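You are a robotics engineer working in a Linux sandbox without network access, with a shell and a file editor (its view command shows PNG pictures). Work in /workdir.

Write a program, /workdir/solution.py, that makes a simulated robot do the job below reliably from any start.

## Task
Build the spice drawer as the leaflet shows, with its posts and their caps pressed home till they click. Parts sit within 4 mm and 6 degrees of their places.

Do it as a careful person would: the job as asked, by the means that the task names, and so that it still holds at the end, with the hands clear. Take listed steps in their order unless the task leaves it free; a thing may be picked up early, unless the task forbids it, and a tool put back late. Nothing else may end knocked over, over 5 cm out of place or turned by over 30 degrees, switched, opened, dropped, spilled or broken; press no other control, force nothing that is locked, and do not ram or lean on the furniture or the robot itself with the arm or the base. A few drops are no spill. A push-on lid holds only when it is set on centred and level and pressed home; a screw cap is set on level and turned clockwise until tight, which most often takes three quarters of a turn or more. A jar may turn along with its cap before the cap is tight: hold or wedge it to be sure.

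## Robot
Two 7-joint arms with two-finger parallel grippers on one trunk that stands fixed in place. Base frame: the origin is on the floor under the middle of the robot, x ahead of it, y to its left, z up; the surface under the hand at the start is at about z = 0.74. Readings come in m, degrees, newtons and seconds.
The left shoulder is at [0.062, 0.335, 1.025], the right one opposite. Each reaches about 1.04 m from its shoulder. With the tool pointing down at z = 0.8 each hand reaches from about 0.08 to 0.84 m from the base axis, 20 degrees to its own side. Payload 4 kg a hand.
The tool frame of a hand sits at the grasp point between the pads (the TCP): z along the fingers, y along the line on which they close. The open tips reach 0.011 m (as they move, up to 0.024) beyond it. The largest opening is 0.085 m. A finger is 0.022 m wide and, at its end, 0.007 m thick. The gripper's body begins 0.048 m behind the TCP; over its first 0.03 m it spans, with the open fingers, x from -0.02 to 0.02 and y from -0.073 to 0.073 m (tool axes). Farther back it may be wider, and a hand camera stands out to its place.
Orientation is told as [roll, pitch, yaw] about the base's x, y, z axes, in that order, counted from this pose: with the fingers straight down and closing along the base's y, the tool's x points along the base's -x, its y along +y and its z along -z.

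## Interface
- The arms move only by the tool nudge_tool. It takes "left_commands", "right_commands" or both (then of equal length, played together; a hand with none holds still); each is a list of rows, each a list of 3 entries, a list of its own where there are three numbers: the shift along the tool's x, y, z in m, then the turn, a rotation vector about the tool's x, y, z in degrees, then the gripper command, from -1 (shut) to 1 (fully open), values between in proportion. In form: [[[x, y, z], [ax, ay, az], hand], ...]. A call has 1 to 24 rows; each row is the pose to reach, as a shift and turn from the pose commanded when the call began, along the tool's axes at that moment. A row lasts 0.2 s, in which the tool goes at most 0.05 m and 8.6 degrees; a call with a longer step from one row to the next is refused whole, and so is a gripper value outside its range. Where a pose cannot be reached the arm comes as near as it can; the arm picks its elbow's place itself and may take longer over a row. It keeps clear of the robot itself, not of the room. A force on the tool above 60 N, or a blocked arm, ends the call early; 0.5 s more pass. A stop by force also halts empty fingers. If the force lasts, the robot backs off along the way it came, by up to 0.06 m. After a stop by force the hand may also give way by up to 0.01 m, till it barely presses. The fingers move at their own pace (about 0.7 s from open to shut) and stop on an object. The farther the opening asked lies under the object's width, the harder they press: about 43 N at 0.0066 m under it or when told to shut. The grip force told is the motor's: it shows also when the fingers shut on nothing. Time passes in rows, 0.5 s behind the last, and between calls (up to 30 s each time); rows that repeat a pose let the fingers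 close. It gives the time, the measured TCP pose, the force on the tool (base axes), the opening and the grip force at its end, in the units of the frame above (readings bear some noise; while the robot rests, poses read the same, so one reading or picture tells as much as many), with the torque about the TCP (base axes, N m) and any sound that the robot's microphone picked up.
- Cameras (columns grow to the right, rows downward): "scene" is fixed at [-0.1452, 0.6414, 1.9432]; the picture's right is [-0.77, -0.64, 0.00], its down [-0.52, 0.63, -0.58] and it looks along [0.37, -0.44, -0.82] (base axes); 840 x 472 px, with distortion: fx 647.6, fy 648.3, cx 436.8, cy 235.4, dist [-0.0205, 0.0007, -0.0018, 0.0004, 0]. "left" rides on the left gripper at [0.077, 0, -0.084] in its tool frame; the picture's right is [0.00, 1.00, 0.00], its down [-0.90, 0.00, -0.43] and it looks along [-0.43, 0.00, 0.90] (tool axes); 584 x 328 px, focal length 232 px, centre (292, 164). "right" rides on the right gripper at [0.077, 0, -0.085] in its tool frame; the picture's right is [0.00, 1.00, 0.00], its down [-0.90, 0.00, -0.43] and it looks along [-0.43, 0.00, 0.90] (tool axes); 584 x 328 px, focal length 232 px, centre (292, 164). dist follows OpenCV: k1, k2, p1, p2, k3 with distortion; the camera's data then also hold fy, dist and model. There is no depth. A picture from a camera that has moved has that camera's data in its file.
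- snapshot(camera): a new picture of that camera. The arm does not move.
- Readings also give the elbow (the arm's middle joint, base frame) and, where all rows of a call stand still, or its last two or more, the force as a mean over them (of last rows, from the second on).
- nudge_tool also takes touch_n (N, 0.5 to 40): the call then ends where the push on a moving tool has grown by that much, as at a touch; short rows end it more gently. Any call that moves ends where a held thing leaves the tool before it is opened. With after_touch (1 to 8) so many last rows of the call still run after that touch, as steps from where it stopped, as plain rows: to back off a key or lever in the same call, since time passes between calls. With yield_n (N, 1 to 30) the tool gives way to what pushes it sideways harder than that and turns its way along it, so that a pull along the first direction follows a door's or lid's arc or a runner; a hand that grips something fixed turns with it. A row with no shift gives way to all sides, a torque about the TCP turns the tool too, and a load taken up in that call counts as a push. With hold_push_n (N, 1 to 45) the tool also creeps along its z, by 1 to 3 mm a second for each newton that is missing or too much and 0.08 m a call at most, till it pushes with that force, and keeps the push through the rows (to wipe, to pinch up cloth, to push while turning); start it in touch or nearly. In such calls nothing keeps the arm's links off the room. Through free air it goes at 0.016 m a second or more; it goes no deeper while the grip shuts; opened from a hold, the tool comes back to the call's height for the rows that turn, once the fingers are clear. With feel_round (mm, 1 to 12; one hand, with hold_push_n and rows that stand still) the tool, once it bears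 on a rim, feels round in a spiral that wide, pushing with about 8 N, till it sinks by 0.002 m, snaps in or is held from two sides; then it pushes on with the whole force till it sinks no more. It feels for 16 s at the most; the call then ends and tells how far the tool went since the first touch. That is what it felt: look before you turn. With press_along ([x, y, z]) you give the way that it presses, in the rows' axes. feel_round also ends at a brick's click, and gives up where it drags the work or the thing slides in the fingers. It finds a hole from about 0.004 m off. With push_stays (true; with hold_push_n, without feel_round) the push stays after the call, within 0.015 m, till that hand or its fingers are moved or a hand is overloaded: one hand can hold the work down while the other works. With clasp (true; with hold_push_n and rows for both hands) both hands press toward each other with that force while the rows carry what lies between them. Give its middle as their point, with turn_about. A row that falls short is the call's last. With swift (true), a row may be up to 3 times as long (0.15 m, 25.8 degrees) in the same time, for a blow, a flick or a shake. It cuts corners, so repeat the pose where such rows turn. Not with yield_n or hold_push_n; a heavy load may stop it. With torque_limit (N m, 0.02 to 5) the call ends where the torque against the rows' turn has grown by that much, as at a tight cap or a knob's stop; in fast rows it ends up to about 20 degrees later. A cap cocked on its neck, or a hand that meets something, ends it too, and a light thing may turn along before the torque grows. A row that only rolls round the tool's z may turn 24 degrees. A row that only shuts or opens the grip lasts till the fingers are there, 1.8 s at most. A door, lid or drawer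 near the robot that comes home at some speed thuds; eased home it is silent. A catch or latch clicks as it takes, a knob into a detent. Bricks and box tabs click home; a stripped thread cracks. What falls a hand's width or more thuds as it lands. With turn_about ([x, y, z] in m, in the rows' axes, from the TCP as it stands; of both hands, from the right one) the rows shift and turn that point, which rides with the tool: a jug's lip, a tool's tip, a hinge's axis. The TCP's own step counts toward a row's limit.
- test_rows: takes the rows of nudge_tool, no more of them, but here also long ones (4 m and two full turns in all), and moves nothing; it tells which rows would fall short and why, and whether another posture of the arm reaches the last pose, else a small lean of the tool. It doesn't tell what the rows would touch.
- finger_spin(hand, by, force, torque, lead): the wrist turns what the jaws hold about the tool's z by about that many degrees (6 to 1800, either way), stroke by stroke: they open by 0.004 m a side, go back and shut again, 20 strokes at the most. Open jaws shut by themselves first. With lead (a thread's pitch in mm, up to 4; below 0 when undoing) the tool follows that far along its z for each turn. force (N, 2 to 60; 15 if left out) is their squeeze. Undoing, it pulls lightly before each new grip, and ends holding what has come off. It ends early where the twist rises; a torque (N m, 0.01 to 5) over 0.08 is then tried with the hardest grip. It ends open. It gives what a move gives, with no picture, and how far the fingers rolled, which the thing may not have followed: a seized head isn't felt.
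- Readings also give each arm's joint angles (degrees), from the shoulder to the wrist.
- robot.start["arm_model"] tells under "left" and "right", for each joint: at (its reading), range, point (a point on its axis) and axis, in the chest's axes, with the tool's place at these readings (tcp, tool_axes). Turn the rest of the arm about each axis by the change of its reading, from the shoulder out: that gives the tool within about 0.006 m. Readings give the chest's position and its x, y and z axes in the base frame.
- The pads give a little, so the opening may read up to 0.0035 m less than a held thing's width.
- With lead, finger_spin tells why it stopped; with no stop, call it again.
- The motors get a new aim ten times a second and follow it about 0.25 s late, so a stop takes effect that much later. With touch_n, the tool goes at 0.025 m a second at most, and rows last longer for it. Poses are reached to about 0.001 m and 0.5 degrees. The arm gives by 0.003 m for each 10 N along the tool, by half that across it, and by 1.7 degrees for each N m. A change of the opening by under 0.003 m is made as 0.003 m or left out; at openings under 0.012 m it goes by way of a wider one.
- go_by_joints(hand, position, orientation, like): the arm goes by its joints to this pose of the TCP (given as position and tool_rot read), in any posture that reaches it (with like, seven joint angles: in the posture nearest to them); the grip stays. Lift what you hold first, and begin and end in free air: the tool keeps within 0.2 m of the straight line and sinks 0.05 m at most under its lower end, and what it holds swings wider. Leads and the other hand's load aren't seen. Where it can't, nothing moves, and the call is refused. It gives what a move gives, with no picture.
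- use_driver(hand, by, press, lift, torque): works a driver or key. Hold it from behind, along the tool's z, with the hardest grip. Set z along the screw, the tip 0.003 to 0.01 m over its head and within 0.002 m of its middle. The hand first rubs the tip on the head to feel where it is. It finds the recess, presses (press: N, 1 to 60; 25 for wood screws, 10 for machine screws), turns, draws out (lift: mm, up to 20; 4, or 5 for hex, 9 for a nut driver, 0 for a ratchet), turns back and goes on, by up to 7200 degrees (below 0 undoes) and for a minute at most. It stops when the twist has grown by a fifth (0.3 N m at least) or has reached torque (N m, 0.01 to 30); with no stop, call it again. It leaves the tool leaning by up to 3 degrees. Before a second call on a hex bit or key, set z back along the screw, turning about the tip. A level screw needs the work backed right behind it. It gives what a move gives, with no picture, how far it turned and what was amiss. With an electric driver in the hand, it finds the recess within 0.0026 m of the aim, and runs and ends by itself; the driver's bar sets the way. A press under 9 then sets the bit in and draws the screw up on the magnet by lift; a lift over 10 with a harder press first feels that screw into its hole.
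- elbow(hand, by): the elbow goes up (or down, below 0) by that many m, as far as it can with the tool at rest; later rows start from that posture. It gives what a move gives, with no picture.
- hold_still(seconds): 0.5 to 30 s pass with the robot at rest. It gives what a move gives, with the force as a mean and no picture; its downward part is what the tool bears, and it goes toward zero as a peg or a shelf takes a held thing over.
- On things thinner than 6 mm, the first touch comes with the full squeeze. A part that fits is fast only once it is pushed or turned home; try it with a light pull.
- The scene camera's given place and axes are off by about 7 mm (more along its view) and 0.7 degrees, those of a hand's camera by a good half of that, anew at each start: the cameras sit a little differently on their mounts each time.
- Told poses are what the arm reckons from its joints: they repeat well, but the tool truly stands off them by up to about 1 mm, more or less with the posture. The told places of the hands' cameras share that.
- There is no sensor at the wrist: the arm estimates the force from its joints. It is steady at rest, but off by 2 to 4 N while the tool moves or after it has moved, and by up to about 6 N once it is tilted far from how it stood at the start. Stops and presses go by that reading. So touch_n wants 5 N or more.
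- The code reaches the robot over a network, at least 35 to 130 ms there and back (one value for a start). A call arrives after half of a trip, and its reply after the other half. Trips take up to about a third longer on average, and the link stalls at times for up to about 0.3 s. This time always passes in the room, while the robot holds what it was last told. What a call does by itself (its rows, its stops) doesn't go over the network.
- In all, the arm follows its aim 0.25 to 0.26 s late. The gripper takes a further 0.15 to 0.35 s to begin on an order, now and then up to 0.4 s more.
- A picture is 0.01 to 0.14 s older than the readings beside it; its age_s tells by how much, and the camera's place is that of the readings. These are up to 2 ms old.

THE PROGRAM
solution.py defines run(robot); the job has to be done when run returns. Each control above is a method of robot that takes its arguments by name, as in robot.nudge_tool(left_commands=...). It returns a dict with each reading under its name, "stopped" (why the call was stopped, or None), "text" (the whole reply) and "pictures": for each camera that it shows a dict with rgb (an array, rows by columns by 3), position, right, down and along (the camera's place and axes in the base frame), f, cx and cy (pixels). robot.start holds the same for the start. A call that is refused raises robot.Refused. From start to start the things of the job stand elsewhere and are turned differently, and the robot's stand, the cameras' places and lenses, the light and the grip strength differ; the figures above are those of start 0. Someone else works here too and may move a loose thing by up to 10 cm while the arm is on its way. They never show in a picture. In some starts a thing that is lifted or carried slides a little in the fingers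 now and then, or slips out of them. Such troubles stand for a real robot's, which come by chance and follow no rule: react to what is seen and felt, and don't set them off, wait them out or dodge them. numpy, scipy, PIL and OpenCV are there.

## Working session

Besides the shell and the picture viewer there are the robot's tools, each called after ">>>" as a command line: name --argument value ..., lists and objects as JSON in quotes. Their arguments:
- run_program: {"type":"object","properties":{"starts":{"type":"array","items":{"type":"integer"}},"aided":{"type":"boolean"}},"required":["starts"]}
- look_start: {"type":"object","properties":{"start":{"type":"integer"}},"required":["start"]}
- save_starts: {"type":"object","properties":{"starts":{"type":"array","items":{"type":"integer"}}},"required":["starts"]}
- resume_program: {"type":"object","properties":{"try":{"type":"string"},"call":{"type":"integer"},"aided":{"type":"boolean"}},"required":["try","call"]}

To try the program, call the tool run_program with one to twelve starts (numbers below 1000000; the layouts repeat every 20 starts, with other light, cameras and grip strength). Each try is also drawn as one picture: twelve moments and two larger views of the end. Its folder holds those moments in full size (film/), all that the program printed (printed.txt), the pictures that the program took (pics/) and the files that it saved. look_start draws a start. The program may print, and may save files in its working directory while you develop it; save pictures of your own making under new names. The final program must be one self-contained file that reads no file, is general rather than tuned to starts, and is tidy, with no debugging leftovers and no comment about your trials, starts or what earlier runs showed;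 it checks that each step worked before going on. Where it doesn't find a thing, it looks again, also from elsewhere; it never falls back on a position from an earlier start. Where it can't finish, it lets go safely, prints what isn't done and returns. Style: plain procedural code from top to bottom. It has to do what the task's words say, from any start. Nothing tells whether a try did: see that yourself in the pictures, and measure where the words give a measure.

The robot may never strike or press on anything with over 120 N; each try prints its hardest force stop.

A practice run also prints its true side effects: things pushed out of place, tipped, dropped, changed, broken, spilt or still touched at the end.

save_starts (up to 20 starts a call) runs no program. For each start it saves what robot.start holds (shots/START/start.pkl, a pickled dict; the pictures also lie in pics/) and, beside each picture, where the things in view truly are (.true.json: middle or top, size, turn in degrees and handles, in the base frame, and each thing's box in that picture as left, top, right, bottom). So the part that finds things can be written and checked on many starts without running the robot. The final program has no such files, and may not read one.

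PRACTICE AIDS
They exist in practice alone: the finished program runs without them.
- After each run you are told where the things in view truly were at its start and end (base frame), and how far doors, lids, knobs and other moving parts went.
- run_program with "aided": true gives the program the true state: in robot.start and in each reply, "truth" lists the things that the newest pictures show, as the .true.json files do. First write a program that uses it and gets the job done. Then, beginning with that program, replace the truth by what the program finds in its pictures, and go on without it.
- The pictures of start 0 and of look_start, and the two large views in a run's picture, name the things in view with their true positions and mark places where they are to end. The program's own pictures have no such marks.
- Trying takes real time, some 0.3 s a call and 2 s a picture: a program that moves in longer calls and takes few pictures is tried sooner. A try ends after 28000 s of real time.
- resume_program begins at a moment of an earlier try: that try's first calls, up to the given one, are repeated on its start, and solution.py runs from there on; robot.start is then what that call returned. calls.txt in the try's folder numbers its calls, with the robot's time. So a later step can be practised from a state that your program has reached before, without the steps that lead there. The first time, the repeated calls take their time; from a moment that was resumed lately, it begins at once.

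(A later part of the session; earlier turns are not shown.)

```bash
cd /workdir && wc -l src/*.py && cat src/e_*.py
```

```text
   230 src/a_models.py
   218 src/b_arm.py
   206 src/c_vision.py
   285 src/d_finding.py
   169 src/d_stray.py
   561 src/e_planning.py
   363 src/f_handling.py
   241 src/g_main.py
  2273 total


# ---------------------------------------------------------------- planning

SAFE_Z = 0.87  # above the finished drawer
CLICKING = ("post", "cap")
PANELS = ("front", "back", "side", "short divider", "long divider")
CAP_SEAT = 81.5
HANDOVER_COST = 5


def slot(x, y, z=0, yaw=0):
    return flat_pose(x * MM, y * MM, z * MM, yaw)


STEPS = [  # the leaflet's steps, with the places in the bottom's frame; the front is at -y
    ("post", [slot(a * HOLE_X, b * HOLE_Y) for a, b in CORNERS]),
    ("front", [slot(0, -HOLE_Y)]),
    ("back", [slot(0, HOLE_Y, yaw=180)]),
    ("side", [slot(a * HOLE_X, 0, yaw=90) for a in (-1, 1)]),
    ("short divider", [slot(a * PITCH, 0, yaw=90) for a in (-1, 0, 1)]),
    ("long divider", [slot(0, 0)]),
    ("long rail", [slot(0, b * HOLE_Y, 66) for b in (-1, 1)]),
    ("short rail", [slot(a * HOLE_X, 0, 66, 90) for a in (-1, 1)]),
    ("cap", [slot(a * HOLE_X, b * HOLE_Y, CAP_SEAT) for a, b in CORNERS]),
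]


def turns_alike(kind):
    """The turns about the vertical that leave a part as it is."""
    count = {"post": 4, "cap": 4, "front": 1, "back": 1}.get(kind, 2)
    return [pose(turn=(0, 0, 360 * index / count)) for index in range(count)]


def cloud_below(points):
    """The points and all below them: what a hand can meet that comes from above."""
    drops = np.arange(0, points[:, 2].max() - TABLE_Z, 8 * MM)
    cloud = (points - drops[:, None, None] * [0, 0, 1]).reshape(-1, 3)
    return cloud[cloud[:, 2] > TABLE_Z]


def obstacles(parts):
    clouds = [cloud_below(transform(part.place, part.shape.outline)) for part in parts]
    return np.vstack([np.zeros((0, 3)), *clouds, *world.fixed])


def rack_under(part):
    """Points on the rack that holds a post or panel."""
    half = part.shape.high[0] / MM
    rack = [box(21, 21, (0, 22))] if part.kind == "post" else [
        *(box(half - 20, y, (0, 4)) for y in (5, 15)),
        *(box((a * (half - 46), a * (half - 30)), 20, (0, 24)) for a in (-1, 1))]
    foot = flat_pose(*part.place[:2, 3], TABLE_Z, yaw_of(part.place))
    return cloud_below(transform(foot, box_edges(rack, shares_for_touching)[0]))


def gap_to(part, points):
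    return box_distance(transform(inverse(part.place), np.asarray(points)), part.shape.hull).min()


def clearance(tool, opening, cloud):
    points = transform(inverse(tool), cloud)
    points = points[(np.abs(points[:, :2]) < [0.125, 0.095]).all(1) & (points[:, 2] < 0.04)]
    return box_distance(points, hand_boxes(opening)).min() if len(points) else 0.015


def floor_gap(tool, opening):
    """How far the hand is from the table and from the drawer's bottom."""
    corners = transform(tool, box_corners(hand_boxes(opening)))
    return min(corners[:, 2].min() - TABLE_Z, gap_to(world.parts[0], corners))


def corners_with(grasp):
    """The corners of the hand and of the part in its grasp, in the tool's frame."""
    return np.vstack([transform(inverse(grasp.tool), grasp.shape.corners), box_corners(hand_boxes(grasp.width))])


def aloft(tool, grasp):
    """The tool raised until it and the part in its grasp are above everything else."""
    return raised(tool, world.ceiling - transform(tool, corners_with(grasp))[:, 2].min())


def fingers_fit(tool, width, shape):
    """Whether nothing but the pads meets the part itself."""
    distances = box_distance(transform(inverse(tool), shape.outline), hand_boxes(width + MM))
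    return distances[:, :2].min() > 0 and distances[:, 2:].min() > 0.4 * MM


def depths_for(kind, height):
    """How far below a part's top the finger tips may go, in mm, each with a cost."""
    if height > 40:
        return {"post": {36: 0, 20: 0.8, 8: 1.4}, "front": {21: 0}}.get(kind, {32: 0, 24: 0.4, 17: 0.75})
    return {min(height - 2, 24): 0, 7: 2} if height > 9 else {height + 5: 0, height - 1: 0.3}


@cache
def grasps_on(kind, face, skew=0):
    """Ways to take a part that has this face up, or a panel that slopes by skew, across its edges.

    Each tells the tool in the part's frame, the width between the pads, and a cost.
    """
    shape, rest = SHAPES[kind], pose(turn=(skew, 0, 0)) @ FACES[face]
    corners = transform(rest, box_corners(shape.hull[:1]))
    middle, size = corners.mean(0), np.ptp(corners, axis=0).round(5)
    slope = shape.hull[0, 1, 2] * abs(np.sin(np.radians(skew)))
    depths, grasps = depths_for(kind, (size[2] - slope) / MM), []
    for heading, offset, depth, tilt in product(
            range(0, 360, 90), (0, 32.5, -32.5, 55, -55, 97, -97), depths, range(-45, 56, 10)):
        length, width = size[1::-1] if heading % 180 else size[:2]
        if width > 0.07 or abs(offset) * MM > 0.4 * length:
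            continue
        corner = FINGER_HALF_WIDTH * abs(np.sin(np.radians(tilt)))
        down = slope + depth * MM - corner
        tips = (offset * MM + np.tan(np.radians(tilt)) * down / 2, 0, size[2] / 2 - down)
        tool = flat_pose(*middle, heading) @ tool_pose(tips, 0, tilt) @ pose((0, 0, -finger_reach(width)))
        tool = inverse(rest) @ tool
        cost = ((offset - 5) / 60) ** 2 + depths[depth] + 2 * (corner / (depth * MM)) ** 2 + abs(skew) / 12
        if cost < 8 and fingers_fit(tool, width, shape):
            grasps.append(SimpleNamespace(tool=tool, width=width, cost=cost, shape=shape, face=face, depth=depth * MM))
    return grasps


def grasps_for(part):
    """The grasps on the faces of a part that point upward, each with a lean of the tool and its cost."""
    for face, rest in enumerate(FACES):
        up = rest[:3, :3] @ part.place[2, :3]
        if up[2] < 0.25:
            continue
        slope, grasps, leans = np.degrees(np.arctan2(up[1], up[2])), grasps_on(part.kind, face), [(0, 0)]
        if "rail" in part.kind:
            leans += [(-12, 4), (12, 4)]
        elif part.kind in PANELS and face in (1, 2):
            grasps = grasps + [grasp for skew in (-20, -10, 10, 20) if abs(skew - slope) < 12
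                               for grasp in grasps_on(part.kind, face, skew)]
        elif part.kind in PANELS and face in (0, 5):
            leans += [(-lean * np.sign(slope), lean / 15) for lean in (20, 35, 50, 62) if lean < abs(slope) + 5]
        yield from ((grasp, lean, cost) for grasp in grasps for lean, cost in leans)


def closing(part, grasp, lean):
    """The tool as the fingers close and once they are shut, and the width at which they meet the part.

    With a lean the fingers right the part as they close: a rail rolls between them, and a
    sloping panel is raised about its lower edge.
    """
    tool = part.place @ grasp.tool
    if part.kind not in PANELS or not lean:
        tips = pose((0, 0, finger_reach(grasp.width)))
        tool = raised(tool @ tips @ pose(turn=(lean, 0, 0)) @ inverse(tips),
                      (grasp.width / 2 + 15 * MM) * abs(np.sin(np.radians(lean))))
        return tool, tool, grasp.width
    rest = FACES[grasp.face]
    edges = np.sort(transform(rest, part.shape.hull[0])[:, 2])
    shut, start = (moved_by(part.place @ inverse(rest) @ pose((0, 0, height)), np.array([0, 0, 0, lean, 0, 0])) @ tool
                   for height in edges)
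    down_slope = -(part.place @ inverse(rest))[:3, 2] @ start[:3, 1] * grasp.depth / np.cos(np.radians(lean))
    return start @ pose((0, down_slope / 2, 0)), shut, abs(down_slope) + grasp.width / np.cos(np.radians(lean))


def pose_cost(hand, tool, grasp, best_tilt):
    """How awkward it is for the arm to bring the tool down to this pose."""
    tilt = tilt_of(tool)
    if abs(tilt) > 65 or abs(tool[2, 1]) > 0.82:
        return np.inf
    strain = strain_at(hand, tool)
    if np.isfinite(strain):
        strain = max(strain, strain_at(hand, aloft(tool, grasp)))
    return strain + ((tilt - best_tilt) / 35) ** 2 + max(-tilt, 0) / 10 + 3 * tool[2, 1] ** 2


def way_out(tool):
    """The steepest way up that keeps the pads in their planes."""
    return unit(np.array([0, 0, 1]) - tool[2, 1] * tool[:3, 1])


def room_for(tool, width, cloud):
    """The opening round this width with which the hand fits in here, and a cost for a tight fit."""
    way = [tool] + [shifted(tool, step * way_out(tool)) for step in (0.02, 0.04) if abs(tool[2, 1]) > 0.25]
    for margin, least, cost in (8 * MM, 3 * MM, 0), (4 * MM, 3 * MM, 1), (2.5 * MM, 0, 4):
        opening = min(width + 2 * margin, WIDE_OPEN)
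        if floor_gap(tool, opening) > 0 and (gap := min(clearance(each, opening, cloud) for each in way)) > least:
            return opening, cost + max(1 - gap / (10 * MM), 0)
    return None, np.inf


def room_at_source(plan, cloud):
    if plan.lean and clearance(plan.shut, plan.grasp.width, cloud) < 0:
        return None, np.inf
    return room_for(plan.source, plan.span, cloud)


def room_at_goal(plan, cloud):
    return room_for(plan.goal, plan.grasp.width, cloud)


def changed(plan, **changes):
    return SimpleNamespace(**{**vars(plan), **changes})


def marks_of(tool):
    """Where the TCP and the camera are; by these a pose that has failed is known again."""
    return list(transform(tool, np.array([np.zeros(3), CAMERA_IN_TOOL])))


def pick_options(part):
    """The grasps that the arms can reach, each with its hand; for a part in hand, just that hold."""
    if world.held and world.held.part is part:
        plan = world.held
        return [changed(plan, source=world.aim[plan.hand], span=plan.grasp.width, lean=0, cost=0, taker=None)]
    options = []
    for hand, (grasp, lean, cost) in product(HANDS, grasps_for(part)):
        source, shut, span = closing(part, grasp, lean)
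        cost += grasp.cost + pose_cost(hand, source, grasp, 10)
        cost += sum(0.7 * np.exp(-(np.linalg.norm(mark - spot) / 0.025) ** 2)
                    for mark, spot in product(marks_of(source), world.missed))
        if cost < 12 and span < 0.072:
            options.append(SimpleNamespace(part=part, hand=hand, grasp=grasp, lean=lean, source=source,
                                           shut=shut, span=span, cost=cost, taker=None))
    return options


def placings(options, target):
    """The ways in which the holds can set their part on the target, cheapest first."""
    plans = []
    for option in options:
        for turn in turns_alike(option.part.kind):
            tool = target @ turn @ option.grasp.tool
            cost = option.cost + pose_cost(option.hand, tool, option.grasp, 10 if option.part.kind in CLICKING else 15)
            if cost < 14:
                plans.append(changed(option, cost=cost, turn=turn, goal=tool))
    return sorted(plans, key=lambda plan: plan.cost)


def plan_move(options, target, cloud):
    """The cheapest way for one hand to take a part to the target, or None."""
    best = None
    for plan in placings(options, target):
        if best and plan.cost > best.cost:
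            break
        plan.opening, at_source = room_at_source(plan, cloud)
        if plan.opening:
            plan.release, at_target = room_at_goal(plan, cloud)
            plan.cost += at_source + at_target + gap_between(plan.source, plan.goal)[1] / 360
            if plan.release and (not best or plan.cost < best.cost):
                best = plan
    return best


def with_room(plans, room_at, cloud):
    """The cheapest of the plans whose hand fits in at one of their poses, with that opening."""
    result = []
    for plan in sorted(plans, key=lambda plan: plan.cost):
        opening, cost = room_at(plan, cloud)
        if opening:
            result.append(changed(plan, opening=opening, release=opening, cost=plan.cost + cost))
        if len(result) == 150:
            break
    return result


@cache
def hand_points(opening):
    return box_edges(hand_boxes(opening), lambda length: np.linspace(0, 1, int(length / 0.012) + 2))[0]


def passing_opening(plan):
    return plan.grasp.width + 16 * MM


def hands_apart(first, second):
    """Whether one hand can come and go while the other holds the same part."""
    other = inverse(first.grasp.tool) @ second.grasp.tool
    return all(box_distance(transform(pose((0, 0, back)) @ other, hand_points(passing_opening(second))),
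                            hand_boxes(passing_opening(first))).min() > 0.012 for back in (0, 0.025, 0.05))


def plan_meeting(giver, taker):
    """A pose of the part in the air at which both arms reach it with ease, each from its side; or None."""
    angles = list(product(range(0, 360, 20), range(-80, 81, 20), range(0, 360, 20)))
    turns = Rotation.from_euler("xyz", angles, degrees=True)
    suits = np.minimum(*(turns.apply(plan.grasp.tool[:3, 2]) @ [0.35, -0.65 * SIDE[plan.hand], -0.65]
                         for plan in (giver, taker)))
    middle, choices = (giver.grasp.tool[:3, 3] + taker.grasp.tool[:3, 3]) / 2, []
    for turn, x in product(turns[np.argsort(-suits)[:80]].as_rotvec(degrees=True), (0.45, 0.55)):
        meeting = pose((x, 0, 1), turn) @ pose(-middle)
        tools = [meeting @ plan.grasp.tool for plan in (giver, taker)]
        lift = 0.03 + max(aloft(tool, plan.grasp)[2, 3] - tool[2, 3] for tool, plan in zip(tools, (giver, taker)))
        strain = sum(strain_at(plan.hand, raised(each, lift)) for tool, plan in zip(tools, (giver, taker))
                     for each in (tool, backed_off(tool)))
        choices.append((strain, raised(meeting, lift)))
    for strain, meeting in sorted(choices, key=lambda choice: choice[0])[:20]:
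        if strain < 5 and way_to_rest_is_clear(giver, taker, meeting) and way_to_rest_is_clear(taker, giver, meeting):
            return meeting
    return None


def way_to_rest_is_clear(leaver, holder, meeting):
    cloud = np.vstack([transform(meeting, holder.grasp.shape.outline), *world.fixed,
                       transform(meeting @ holder.grasp.tool, hand_points(holder.grasp.width))])
    start = backed_off(meeting @ leaver.grasp.tool)
    steps = [start, *route(leaver.hand, start, resting_pose(leaver.hand))]
    return all(clearance(tool, passing_opening(leaver), cloud) > 0.014
               for first, second in zip(steps, steps[1:]) for tool in line_to(first, second, 0.04))


def plan_handover(options, target, cloud):
    """The cheapest way for one hand to take a part and for the other to set it on the target, or None."""
    part = options[0].part
    holds_on = [SimpleNamespace(part=part, hand=hand, grasp=grasp, cost=grasp.cost, taker=None)
                for hand, grasp in product(HANDS, grasps_on(part.kind, 0))]
    pairs = []
    for hand in HANDS:
        givers = with_room([option for option in options if option.hand == hand], room_at_source, cloud)
        takers = placings([hold for hold in holds_on if hold.hand != hand], target) if givers else []
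        pairs += product(givers, with_room(takers, room_at_goal, cloud))
    tried = 0
    for giver, taker in sorted(pairs, key=lambda pair: pair[0].cost + pair[1].cost)[:4000]:
        if hands_apart(giver, taker) and hands_apart(taker, giver):
            if (meeting := plan_meeting(giver, taker)) is not None:
                return changed(giver, taker=taker, meeting=meeting, cost=giver.cost + taker.cost + HANDOVER_COST)
            if (tried := tried + 1) > 25:
                break
    return None


def cheapest(plans):
    return min(filter(None, plans), key=lambda plan: plan.cost, default=None)


def plan_delivery(part, target):
    """The best way to get a part to the target, with one hand or from hand to hand; or None."""
    options, cloud = pick_options(part), obstacles(all_but(part))
    direct = plan_move(options, target, cloud)
    if not options or direct and direct.cost < HANDOVER_COST + 2:
        return direct
    return cheapest([direct, plan_handover(options, target, cloud)])


def direct_cost(part, targets, cloud):
    options = pick_options(part)
    plan = cheapest(plan_move(options, target, cloud) for target in targets)
    return plan.cost if plan else np.inf


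def is_in_the_way(part):
    """Whether a part lies on the drawer's site, or so near that it will be hard to take in its turn."""
    own = transform(inverse(world.site) @ part.place, part.shape.outline) * [1, 1, 0]
    distance = box_distance(own, SHAPES["bottom"].hull).min()
    if not 8 * MM < distance < 0.1:
        return distance < 0.1
    order = [kind for kind, _ in STEPS]
    step = order.index(part.kind)
    others = [new_part(kind, world.site @ place) for kind, places in STEPS[:step] for place in places]
    others += [other for other in loose() if order.index(other.kind) >= step and other is not part]
    targets = [world.site @ place for place in STEPS[step][1]]
    return direct_cost(part, targets, obstacles([new_part("bottom", world.site), *others])) > 3.5


def room_under(shape, place):
    """How far the part would be from all that is not bare table."""
    cells = np.int32((transform(place, shape.outline[::5])[:, :2] - world.region[0]) / CELL)
    cells = np.clip(cells, 0, np.array(world.room.shape[::-1]) - 1)
    return world.room[cells[:, 1], cells[:, 0]].min()


def plan_parking(part):
    """A way to take the part to a spot on the table from which it is easily built in; or None."""
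    cloud = obstacles(all_but(part))
    options = [option for option in pick_options(part) if room_at_source(option, cloud)[0]]
    if not options:
        return None
    drawer = [new_part(kind, world.site @ place) for kind, places in STEPS[:1] + STEPS[6:8] for place in places]
    later = np.vstack([cloud, obstacles(drawer)])
    targets = [world.site @ place for place in dict(STEPS)[part.kind]]
    rest = FACES[cheapest(options).grasp.face]
    if part.kind == "cap" and abs(rest[2, 2]) < 0.5:  # set down aslant, it topples from its edge onto its rim
        rest = pose(turn=(40, 0, 0))
    rest = raised(rest, TABLE_Z - transform(rest, part.shape.corners)[:, 2].min())
    spots = np.argwhere(world.room[::20, ::20] > 0.02)[:, ::-1] * 20 * CELL + world.region[0]
    effort = np.linalg.norm(spots - part.place[:2, 3], axis=1) + np.linalg.norm(np.abs(spots) - [0.48, 0.3], axis=1)
    best, tried = None, 0
    for spot, yaw in product(spots[effort.argsort()], range(0, 360, 45)):
        place = flat_pose(*spot, 0, yaw) @ rest
        near = transform(inverse(place), later[np.linalg.norm(later[:, :2] - spot, axis=1) < 0.2])
        if room_under(part.shape, place) < 12 * MM or box_distance(near, part.shape.hull).min(initial=1) < 30 * MM:
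            continue
        if plan := plan_move(options, place, cloud):
            plan.place = place
            plan.cost += min(direct_cost(new_part(part.kind, place), targets, later), 2 * HANDOVER_COST)
            best = cheapest([best, plan])
        tried += 1
        if tried > 300 or best and best.cost < cheapest(options).cost + 1 + tried / 10:
            break
    return best


def can_be_gripped(part, cloud):
    return any(room_at_source(option, cloud)[0] for option in pick_options(part) if option.cost < 5)


def plan_clearing(part):
    """A way to park a neighbour that keeps the hands from this part and does not lie under it; or None."""
    under = cloud_below(transform(part.place, part.shape.outline))
    near = sorted((other for other in loose() if other is not part and gap_to(other, under) > -2 * MM),
                  key=lambda other: gap_to(other, under))[:5]
    for count in range(4):
        for group in combinations(near, count):
            if can_be_gripped(part, obstacles(all_but(part, *group))):
                return next(filter(None, map(plan_parking, group)), None)
    return None


def ways_to_drag(part, cloud):
    """Straight shifts on which a part meets nothing new; first those that end where it can be gripped."""
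    upright = max((part.place @ inverse(rest) for rest in FACES), key=lambda place: place[2, 2])
    frame = flat_pose(*middle_of(part), yaw_of(upright))
    corners = transform(inverse(frame) @ part.place, part.shape.corners)
    outline = np.array([[corners.min(0) + 2 * MM, corners.max(0) + [-2 * MM, -2 * MM, 1]]])
    points = transform(inverse(frame), cloud)
    points = points[(points[:, 2] > outline[0, 0, 2]) & (box_distance(points, outline)[:, 0] < 0.25)]
    room = np.minimum(points[:, 2] - outline[0, 0, 2], 0.06) / 2
    apart, ways = box_distance(points, outline)[:, 0] > 0, []
    for angle in np.radians(np.arange(0, 360, 15)):
        for length in np.arange(0.004, 0.2, 0.004):
            shift = length * np.array([np.cos(angle), np.sin(angle), 0])
            gaps, end = box_distance(points - shift, outline)[:, 0], transform(frame, shift)
            if (gaps[apart] < 0).any() or not min(0.34, frame[0, 3]) <= end[0] <= max(0.72, frame[0, 3]):
                break
            cost = length / 15 - (gaps - room).min(initial=0.02) + max(np.linalg.norm(end[:2]) - 0.7, 0) / 15
            cost += 0.02 * sum(np.linalg.norm(end - spot) < 0.03 for spot in world.missed)
            if length > 0.02:
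                ways.append((cost, end - frame[:3, 3]))
    shifts = []
    for _, shift in sorted(ways, key=lambda way: way[0]):
        if len(shifts) < 40 and all(np.linalg.norm(shift - other) > 0.014 for other in shifts):
            shifts.append(shift)
    return sorted(shifts, key=lambda shift: not can_be_gripped(
        new_part(part.kind, shifted(part.place, shift)), cloud)), upright


def may_press(tool, cloud, sag):
    """Whether the shut hand is clear of other things here, even if it sinks so far."""
    return clearance(raised(tool, -sag), SHUT, cloud) > 3 * MM


def plan_drag(part, sag):
    """How the shut finger tips can draw a part into the open, pressing on its top; or None."""
    cloud = obstacles(all_but(part))
    shifts, upright = ways_to_drag(part, cloud)
    body = transform(inverse(upright) @ part.place, part.shape.hull[0])
    middle, half = body.mean(0), np.abs(body[1] - body[0]) / 2
    shares = [(x, y, 1) for x, y in product((0, -0.5, 0.5), repeat=2) if min(half[:2] + (np.array([x, y]) == 0)) > 0.02]
    spots, presses = transform(upright, middle + half * shares), []
    for hand, spot, heading, tilt in product(HANDS, spots, range(0, 360, 30), (0, 7, 15, 30)):
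        tool = tool_pose(spot, heading, tilt) @ pose((0, 0, -finger_reach(SHUT)))
        tool = raised(tool, FINGER_HALF_WIDTH * np.sin(np.radians(tilt)))
        cost = max(strain_at(hand, tool), strain_at(hand, raised(tool, 0.14))) + tilt / 15
        if cost < 6 and may_press(tool, cloud, sag):
            presses.append(SimpleNamespace(hand=hand, source=tool, lever=spot - middle_of(part), cost=cost))
    for shift in shifts:
        way = unit(shift)
        plans = [changed(each, shift=shift,
                         cost=each.cost + 50 * abs(np.cross(each.lever, way)[2]) - 20 * each.lever @ way)
                 for each in presses]
        for plan in sorted(plans, key=lambda plan: plan.cost)[:40]:
            goal = shifted(plan.source, shift)
            if strain_at(plan.hand, goal) < 4 and all(
                    may_press(tool, cloud, sag) for tool in line_to(plan.source, goal, 0.012)):
                return plan
    return None


def choose_site():
    """Where the drawer has to be for all walls to be in reach; it stays where it is unless that gains much."""
    bottom = world.parts[0]
    walls = [(pick_options(part), places) for kind, places in STEPS[1:4] for part in loose(kind)[:1]]
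    cloud = obstacles([part for part in loose() if part.shape.high[2] > 0.03])
    inward = min((side * bottom.place[:3, axis] for side in (-1, 1) for axis in (0, 1)), key=lambda way: way[0])
    sites = []
    for length in np.array([0, 15, 30, 43]) * MM:
        site = shifted(bottom.place, length * inward)
        if sites and box_distance(transform(inverse(site), cloud), bottom.shape.hull).min() < 8 * MM:
            continue
        plans = [plan_move(options, site @ place, cloud[:0]) for options, places in walls for place in places]
        costs = [plan.cost if plan else 20 for plan in plans]
        debug("  site", length, costs)
        sites.append((sum(max(cost - 3, 0) for cost in costs) + 4 * (length > 0) + 20 * length, site))
        if max(costs, default=0) < 3:
            break
    return min(sites, key=lambda entry: entry[0])[1]


def plan_push():
    """How the open finger tips can push the drawer to its site, from behind an edge of its bottom; or None."""
    bottom, cloud, plans = world.parts[0], obstacles(world.parts[1:]), []
    offset = (inverse(bottom.place) @ world.site)[:3, 3]
    axis = np.abs(offset).argmax()
    way = np.sign(offset[axis]) * bottom.place[:3, axis]
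    edge = bottom.place[:3, 3] - way * bottom.shape.high[axis]
    shift, heading = way * (abs(offset[axis]) + 8 * MM), np.degrees(np.arctan2(way[1], way[0]))
    for hand, lean, flip in product(HANDS, np.radians(range(-10, 36, 5)), (0, 1)):
        behind = 8 * MM + FINGER_HALF_WIDTH * np.cos(lean) + 13 * MM * max(np.tan(lean), 0)
        tips = edge - behind * way + [0, 0, FINGER_HALF_WIDTH * abs(np.sin(lean)) - 13 * MM]
        start = tool_pose(tips, heading + 180 * flip, np.degrees(lean) * (2 * flip - 1))
        start = start @ pose((0, 0, -finger_reach(WIDE_OPEN)))
        cost = max(strain_at(hand, tool) for tool in (raised(start, 0.14), start, shifted(start, shift))) + 6 * abs(lean)
        if cost < 8 and floor_gap(start, WIDE_OPEN) > 0 and all(
                clearance(tool, WIDE_OPEN, cloud) > 4 * MM for tool in (start, shifted(start, shift))):
            plans.append(SimpleNamespace(hand=hand, source=start, shift=shift, cost=cost))
    return cheapest(plans)


def arm_points(hand, tool):
    """Points along the arm that holds its tool so."""
    shoulder, lengths = world.arms[hand]
    wrist = tool[:3, 3] - lengths[2] * tool[:3, 2]
    elbow = (shoulder + wrist) / 2 + [0, 0.1 * SIDE[hand], 0.25]
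    return np.vstack([np.linspace(elbow, wrist, 6), np.linspace(wrist, tool[:3, 3], 6),
                      transform(tool, CAMERA_IN_TOOL)])


def blur_from(hand, tool, part, worker):
    """How vaguely the camera of this tool would show how the part sits in the worker's fingers."""
    last = world.last_view[hand]
    view = SimpleNamespace(**vars(last))
    view.told = tool @ inverse(last.tool) @ last.told
    view.hands = [(tool, hand_boxes(WIDE_OPEN)[:11]), (worker, hand_boxes(opening_of(OTHER[hand])))]
    points, directions = visible_edges(view, [(part.shape, part.place)], blockers_but(world.held.part))
    if len(points) < 20:
        return np.inf
    _, normals, jacobian = edge_geometry(view, points, directions, worker)
    rows = np.einsum("ni,nij->nj", normals, jacobian)[:, [0, 2, 4]] * [1, 1, 1 / np.radians(part.shape.high.max())]
    return np.sqrt(len(part.shape.points) * np.trace(np.linalg.inv(rows.T @ rows + np.eye(3)))) / (5 * MM)


def arm_gap(hand, tool):
    """How far the arm would be from the other one."""
    others = arm_points(OTHER[hand], world.aim[OTHER[hand]])
    return np.linalg.norm(arm_points(hand, tool)[:, None] - others, axis=2).min()


def watching_poses(hand, part):
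    """Where the free hand can watch the other one at work, best first."""
    middle, worker, choices = middle_of(part), world.aim[OTHER[hand]], []
    for bearing, (out, up), lean, heading in product(
            range(0, 360, 30), ((0.21, 0.15), (0.28, 0.17), (0.26, 0.26)), (25, 50), range(0, 360, 45)):
        stand = flat_pose(*middle, bearing) @ pose((out, 0, up), (0, lean, 0))
        tool = stand @ tool_pose((0, 0, 0), heading, 10) @ pose(-CAMERA_IN_TOOL)
        if tool[2, 3] < world.ceiling + 0.02 or tool[0, 3] < 0.2 or (gap := arm_gap(hand, tool)) < 0.16:
            continue
        if (strain := strain_at(hand, tool)) < 1.5:
            crossing = max((middle[1] - stand[1, 3]) * SIDE[hand], 0)
            choices.append((blur_from(hand, tool, part, worker) + strain / 2 + 5 * crossing + 10 * max(0.2 - gap, 0)
                            + gap_between(world.aim[hand], tool)[1] / 300, tool))
    cloud = obstacles(world.parts)
    for cost, tool in sorted(choices, key=lambda choice: choice[0])[:30]:
        way = line_to(world.aim[hand], tool, 0.05)
        if np.isfinite(cost) and clearance(tool, opening_of(hand), cloud) > 0.014 and all(
                arm_gap(hand, step) > 0.14 for step in way[len(way) // 3:]):
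            debug("  watch", cost, tool[:3, 3])
            yield tool
```

```bash
cd /workdir && cat src/f_*.py
```

```text
# ---------------------------------------------------------------- handling

GUIDES = {  # how far above its seat a part meets each thing that guides it, in mm
    "post": [12], "front": [92], "back": [92], "side": [92], "short divider": [66, 59],
    "long divider": [66, 58, 29], "long rail": [26], "short rail": [26], "cap": [92 - CAP_SEAT]}
NUDGES = [  # along and across the part in mm, and about the vertical in mm at its ends
    (0, 0, 0), (0, 0, 0), (0, 1, 0), (0, -1, 0), (1, 0, 0), (-1, 0, 0), (0, 0, 1), (0, 0, -1),
    (1.5, 1.5, 0), (-1.5, -1.5, 0), (1.5, -1.5, 0), (-1.5, 1.5, 0), (0, 2.2, 0), (0, -2.2, 0)]


def use_hand(hand):
    go_to_rest(OTHER[hand])
    world.busy = hand


def rise(hand, height):
    """Straight up, until the TCP is at this height."""
    if height > world.aim[hand][2, 3]:
        move(hand, raised(world.aim[hand], height - world.aim[hand][2, 3]), 0.02)


def beside(hand, tool):
    """A pose from which the camera sees the side of what is under the tool."""
    choices = [shifted(tool, side * 0.08 * tool[:3, 1] + [0, 0, 0.02]) for side in (-1, 1)]
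    return min(choices, key=lambda choice: min(strain_at(hand, choice), 20) + 5 * choice[0, 3])


def is_there(part, views):
    """Whether the views show a loose part about where it is thought to be; corrects its pose."""
    searches = np.array([8, 5, 0, 4]) * MM, np.array([part.shape.high[0], 0, 0, 0])
    result = max((refit(part, views, spans) for spans in searches), key=lambda result: result.merit)
    newest = refit(new_part(part.kind, result.place), views[-1:], np.zeros(4), part)
    least = 0.4 - 0.03 * world.troubles
    debug("  confirm", part.kind, result.share, result.count, result.merit, (result.place[:3, 3] - part.place[:3, 3]) * 1e3)
    if part.kind in ("front", "back"):
        reverse = new_part(part.kind, result.place @ pose(turn=(0, 0, 180)))
        if refit(reverse, views, np.array([3, 2, 0, 0]) * MM, part).merit > result.merit + 0.07 * result.count:
            debug("NOTE reversed")
            return False
    if result.share < least or newest.count > 20 and newest.share < least - 0.1:
        debug("NOTE gone", result.share, newest.share)
        return False
    part.place = result.place
    return True


def confirm(part, views):
    before = part.place
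    if not (there := is_there(part, views)):
        lose(part)
    if not there or misfit(part, before) > 0.02:
        raise Trouble(f"the {part.kind} is not where it was", middle_of(part))


def fit_drawer(views, near, spread, guess=np.eye(4)):
    """The motion that makes the drawer, after a first guess at it, match the views."""
    result = fit([(part.shape, guess @ part.place) for part in built()], guess @ near, views, blockers_but(*built()),
                 [5 * MM, 5 * MM, 0, 0, 0, 1.5], spread, 1)
    debug("  drawer", views[0].hand, result.share, result.count, (result.motion @ guess @ near - near)[:3, 3] * 1e3, turn_of(result.motion @ guess))
    if result.share < 0.32:
        raise Trouble("the drawer is not where it was", world.parts[0].place[:3, 3])
    return result.motion @ guess


def move_drawer(motion):
    for part in built():
        part.place = motion @ part.place


def refit_drawer(views, near, guess=np.eye(4)):
    """Correct the drawer's pose to what the views show."""
    move_drawer(fit_drawer(views, near, [3 * MM, 3 * MM, 1e-5, 1e-3, 1e-3, 1], guess))


def side_view(hand, near):
    """A view of the watching hand, with its camera's pose corrected to agree with the drawer."""
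    view = take_view(hand)
    view.told = inverse(fit_drawer([view], near, [3 * MM, 3 * MM, MM, 0.1, 0.1, 1])) @ view.told
    return view


def pick(plan):
    """Look at the part while the hand comes down on it, grip it and lift it."""
    part, hand, grasp = plan.part, plan.hand, plan.grasp
    world.clicked = False
    use_hand(hand)
    set_fingers(hand, plan.opening)
    above = aloft(plan.source, grasp)
    lookout = tool_pose(above[:3, 3], heading_of(above), np.clip(tilt_of(above), -10, 25))
    views = [look_from(hand, beside(hand, lookout))]
    confirm(part, views)
    travel(hand, above)
    views.append(take_view(hand))
    confirm(part, views)
    source = closing(part, grasp, plan.lean)[0]
    out = way_out(source)
    over = transform(part.place, part.shape.corners)[:, 2].max() + 35 * MM - source[2, 3]
    world.missed += marks_of(source)
    if not move(hand, shifted(source, over * out), 0.005, touch=9):
        raise Trouble(f"something is in the way of the {part.kind}")
    confirm(part, views + [take_view(hand)])
    source, shut, _ = closing(part, grasp, plan.lean)
    move(hand, shifted(source, over * out))
    if not move(hand, shifted(source, 8 * MM * out), 0.004, touch=9):
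        raise Trouble(f"something is in the way of the {part.kind}")
    if not move(hand, source, 0.003, touch=7):
        move(hand, shifted(world.aim[hand], (2.5 * MM + (measured(hand) - world.aim[hand])[:3, 3] @ out) * out))
    set_fingers(hand, SHUT)
    if gap_between(source, shut)[0] > MM:
        move(hand, shut, 0.002)
    miss = inverse(shut) @ measured(hand)
    debug("  gripped", opening_of(hand) * 1e3, miss[:3, 3] * 1e3, turn_of(miss), force_on(hand))
    if not grips(plan):
        lose(part)
        raise Trouble(f"the fingers have missed the {part.kind}")
    world.missed, world.finds = world.missed[:-2], []
    plan.grasp = changed(grasp, tool=grasp.tool @ pose(miss[:3, 3] * [1, 0, 1], turn_of(miss) * [0, 1, 0]))
    world.held = plan
    rise(hand, aloft(shut, grasp)[2, 3])


def fit_hold(plan, views, along, up, pitch):
    """Correct the part's pose in the fingers, searching so far in the plane of the pads."""
    part, tool = plan.part, measured(plan.hand)
    pads = tool @ pose((0, 0, 8 * MM), (0, -tilt_of(tool), 0))
    result = fit([(part.shape, part.place)], pads, views, blockers_but(part), [along, 0, up, 0, pitch, 0],
                 [2 * MM if along else 0.2 * MM, 0.5 * MM, 2 * MM, 0.3, 0.5, 0.2], 5)
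    debug("  hold", result.share, result.count, (inverse(pads) @ result.motion @ pads)[:3, 3] * 1e3, turn_of(inverse(pads) @ result.motion @ pads))
    part.place = result.motion @ part.place
    plan.grasp = changed(plan.grasp, tool=inverse(part.place) @ tool)
    return result.share


def look_at_hold(plan, near, guided=False):
    """See with both cameras where the drawer is and how the part sits in the fingers."""
    own = take_view(plan.hand)
    refit_drawer([own], near)
    side = side_view(OTHER[plan.hand], near)
    fit_hold(plan, [side], 0 if guided else 10 * MM, 10 * MM, 7)
    if fit_hold(plan, [own, side], 0 if guided else 3 * MM, 3 * MM, 1.5) < 0.35:
        raise Trouble(f"the {plan.part.kind} has shifted in the fingers")
    note("hold", plan.part)


def hand_over(giver):
    """Pass the part to the other hand in the air."""
    part, taker = giver.part, giver.taker
    go_to_rest(taker.hand)
    travel(giver.hand, giver.meeting @ giver.grasp.tool)
    set_fingers(taker.hand, passing_opening(taker))
    try:
        travel(taker.hand, backed_off(part.place @ taker.grasp.tool))
        fit_hold(giver, [take_view(hand) for hand in HANDS], 10 * MM, 10 * MM, 7)
        move(taker.hand, backed_off(part.place @ taker.grasp.tool))
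        if not move(taker.hand, part.place @ taker.grasp.tool, 0.005, touch=9):
            raise Trouble(f"the other hand cannot get at the {part.kind}")
        set_fingers(taker.hand, SHUT)
        debug("  taken", opening_of(taker.hand) * 1e3, force_on(taker.hand), force_on(giver.hand))
        if not grips(taker):
            raise Trouble(f"the other hand has missed the {part.kind}")
        world.held, world.busy = taker, taker.hand
    finally:
        empty = giver if holds(taker.hand) else taker
        set_fingers(empty.hand, passing_opening(empty))
        move(empty.hand, backed_off(world.aim[empty.hand]), 0.015)
        go_to_rest(empty.hand)


def start_watching(hand, part):
    for tool in watching_poses(hand, part):
        return travel(hand, tool)
    raise Trouble("the free hand finds no place to look from")


def sink(hand, height, touch):
    """Straight down until the TCP is at this height or meets something. Tells how far off it ends."""
    start = world.aim[hand]
    for _ in range(2):
        move(hand, raised(start, world.aim[hand][2, 3] - start[2, 3] + height - measured(hand)[2, 3]), 0.003, touch)
        debug("  sunk", (measured(hand)[2, 3] - height) * 1e3, force_on(hand), world.reading[hand + "_moment"])
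        if measured(hand)[2, 3] - height < 2.5 * MM:
            break
    return measured(hand)[2, 3] - height


def misfit(part, target):
    """How far the part's corners are from where they should be."""
    corners = part.shape.corners
    return np.linalg.norm(transform(part.place, corners) - transform(target, corners), axis=1).max()


def lower(plan, place, nudge):
    """Bring the part down its guides, looking behind each one. Tells whether it reached its seat."""
    part, hand, bottom = plan.part, plan.hand, world.parts[0]
    guides = np.array(GUIDES[part.kind]) * MM
    for _ in range(4):
        hover = raised(bottom.place @ place, guides[0] + 9 * MM)
        if not move(hand, hover @ plan.grasp.tool, 0.005, touch=9):
            raise Trouble(f"something is in the way of the {part.kind}")
        look_at_hold(plan, bottom.place @ place)
        if misfit(part, raised(bottom.place @ place, guides[0] + 9 * MM)) < 3 * MM:
            break
    along, across, turn = np.array(nudge) * MM
    target = bottom.place @ place @ pose((along, across, 0), (0, 0, np.degrees(turn / max(part.shape.high[0], 0.05))))
    move(hand, raised(target, guides[0] + 3 * MM) @ plan.grasp.tool)
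    debug("  line")
    for level in [*np.maximum(guides - 6.5 * MM, 3 * MM), 0]:
        touch = 8 if level > guides[0] - 10 * MM else 12
        left = sink(hand, (target @ plan.grasp.tool)[2, 3] + level - MM * (level == 0), touch)
        if part.kind in CLICKING:
            return left < 2.5 * MM
        look_at_hold(plan, target, guided=True)
        debug("  level", level * 1e3, left * 1e3, misfit(part, raised(target, level)) * 1e3)
        if misfit(part, raised(target, level)) > 3.5 * MM:
            return False
    return True


def press(hand):
    """Push straight down, harder and harder, until it clicks."""
    spot = measured(hand)[:3, 3]
    for _ in range(24):
        if world.clicked or force_on(hand)[2] > 50:
            break
        drift = (measured(hand)[:3, 3] - spot) * [1, 1, 0]
        move(hand, shifted(world.aim[hand], -0.7 * drift - [0, 0, 2.5 * MM]))
        debug("  press", (measured(hand)[:3, 3] - spot) * 1e3, force_on(hand), world.clicked)
    move(hand, measured(hand))
    return world.clicked


def back_out(plan, seat, clear):
    """Lift the part out of its guides, unless it has gone home after all and holds fast. Tells whether it came."""
    hand, home = plan.hand, (seat @ plan.grasp.tool)[2, 3]
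    for height in measured(hand)[2, 3] + 2 * MM, home + clear:
        rise(hand, height)
        if world.clicked or force_on(hand)[2] < -9:
            debug("NOTE late click")
            sink(hand, home, 8)
            return False
    travel(hand, aloft(world.aim[hand], plan.grasp))
    return True


def let_go(plan, opening):
    world.held = None
    set_fingers(plan.hand, opening)
    rise(plan.hand, aloft(world.aim[plan.hand], plan.grasp)[2, 3])


def count_as_built(part, place):
    """Take a part for being in this place of the drawer, but for the play that it has there."""
    seat = world.parts[0].place @ place
    play = np.array([0, 0, 0] if part.kind in CLICKING else [3.2, 0.6, 0]) * MM
    part.place = seat @ pose(np.clip((inverse(seat) @ part.place)[:3, 3], -play, play))
    part.built, part.checked, part.slot = True, False, place


def sits_well(part, views, along):
    """Whether the views show a part in its place; it is sought so far along its length.

    One that has been seen there before is only doubted if it is plainly gone.
    """
    result = refit(part, views, np.array([along, MM, 4 * MM * (not part.checked), MM]))
    miss = inverse(world.parts[0].place @ part.slot) @ result.place
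    debug("  placed", part.kind, result.share, result.count, miss[:3, 3] * 1e3, turn_of(miss))
    if result.share < 0.3 or np.abs(miss[1:3, 3]).max() > 3.5 * MM:
        return part.checked and (result.share > 0.15 or result.count < 300)
    part.place = result.place
    count_as_built(part, part.slot)
    part.checked = True
    return True


def insert(plan, place):
    """Carry the part to its place in the drawer, and set it in."""
    part, hand, watcher = plan.part, plan.hand, OTHER[plan.hand]
    bottom, place = world.parts[0], place @ plan.turn
    clear = (GUIDES[part.kind][0] + 9) * MM
    travel(hand, aloft(bottom.place @ place @ plan.grasp.tool, plan.grasp))
    start_watching(watcher, changed(part, place=raised(bottom.place @ place, clear)))
    look_at_hold(plan, bottom.place @ place)
    for nudge in NUDGES:
        seated = lower(plan, place, nudge) and (part.kind not in CLICKING or press(hand))
        if seated or not back_out(plan, bottom.place @ place, clear):
            break
    else:
        raise Trouble(f"the {part.kind} does not go in")
    count_as_built(part, place)
    let_go(plan, plan.release)
    own = take_view(hand)
    refit_drawer([own], part.place)
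    if not sits_well(part, [own, side_view(watcher, part.place)], 0):
        raise Trouble(f"the {part.kind} does not sit in its place", middle_of(part))
    note("placed", part)
    go_to_rest(watcher)


def drag(part):
    """Draw a part that cannot be gripped into the open. It has to be found again afterwards."""
    if plan := next(filter(None, (plan_drag(part, sag * MM) for sag in (14, 9, 4))), None):
        hand = plan.hand
        debug("NOTE drag", part.kind, hand, plan.cost, middle_of(part), plan.shift, plan.lever, heading_of(plan.source), tilt_of(plan.source))
        use_hand(hand)
        set_fingers(hand, SHUT)
        above = raised(plan.source, max(world.ceiling + 0.04 - plan.source[2, 3], 0.04))
        travel(hand, above)
        world.missed.append(middle_of(part) + plan.shift)
        if move(hand, raised(plan.source, 0.02), 0.005, touch=9):
            move(hand, raised(plan.source, -0.012), 0.002, touch=6)
            debug("  pressed", (measured(hand) - plan.source)[:3, 3] * 1e3, force_on(hand))
            follow(hand, [world.aim[hand]] * 15, hold_push_n=8)
            follow(hand, line_to(world.aim[hand], shifted(world.aim[hand], plan.shift), 0.004), hold_push_n=8)
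            debug("  dragged", (measured(hand) - plan.source)[:3, 3] * 1e3, force_on(hand))
            part.place = shifted(part.place, plan.shift)
        rise(hand, above[2, 3])
    lose(part)
    raise Trouble(f"the {part.kind} cannot be gripped where it lies", middle_of(part))


def park(part):
    """Set a part down on a free spot of the table; if it cannot be gripped, work it free."""
    plan = plan_parking(part)
    if not plan and world.held:
        raise Trouble(f"the {part.kind} cannot be put aside")
    if not plan and not (plan := plan_clearing(part)):
        drag(part)
    part = plan.part
    debug("park", part.kind, plan.hand, plan.cost, part.place[:2, 3], plan.place[:2, 3], yaw_of(plan.place))
    if not world.held:
        pick(plan)
    hand, seat = plan.hand, plan.place @ plan.turn @ plan.grasp.tool
    use_hand(hand)
    travel(hand, aloft(seat, plan.grasp))
    arrived = move(hand, raised(seat, 8 * MM), 0.005, touch=9)
    if arrived:
        move(hand, raised(seat, -2 * MM), 0.002, touch=5)
    move(hand, raised(world.aim[hand], measured(hand)[2, 3] - world.aim[hand][2, 3]))
    let_go(plan, plan.release)
    part.checked = True
    if not arrived:
        raise Trouble(f"the {part.kind} has come down on something")
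    part.place = plan.place @ plan.turn
    part.vague = is_astray(part)


def push_drawer():
    """Slide the drawer to its site in one stroke, which allows for the give of the arm."""
    if plan := plan_push():
        hand, above = plan.hand, raised(plan.source, world.ceiling + 0.04 - plan.source[2, 3])
        debug("NOTE push", hand, plan.cost, plan.shift, heading_of(plan.source), tilt_of(plan.source))
        use_hand(hand)
        set_fingers(hand, WIDE_OPEN)
        travel(hand, above)
        if not move(hand, plan.source, 0.005, touch=9):
            raise Trouble("something is in the way of the fingers at the drawer's edge")
        end = shifted(plan.source, plan.shift + 8 * MM * unit(plan.shift) - [0, 0, 5 * MM])
        follow(hand, [*line_to(plan.source, end, 0.022), end, end, *line_to(end, plan.source, 0.022)])
        move_drawer(world.site @ inverse(world.parts[0].place))
        rise(hand, above[2, 3])
    world.site = world.parts[0].place
```

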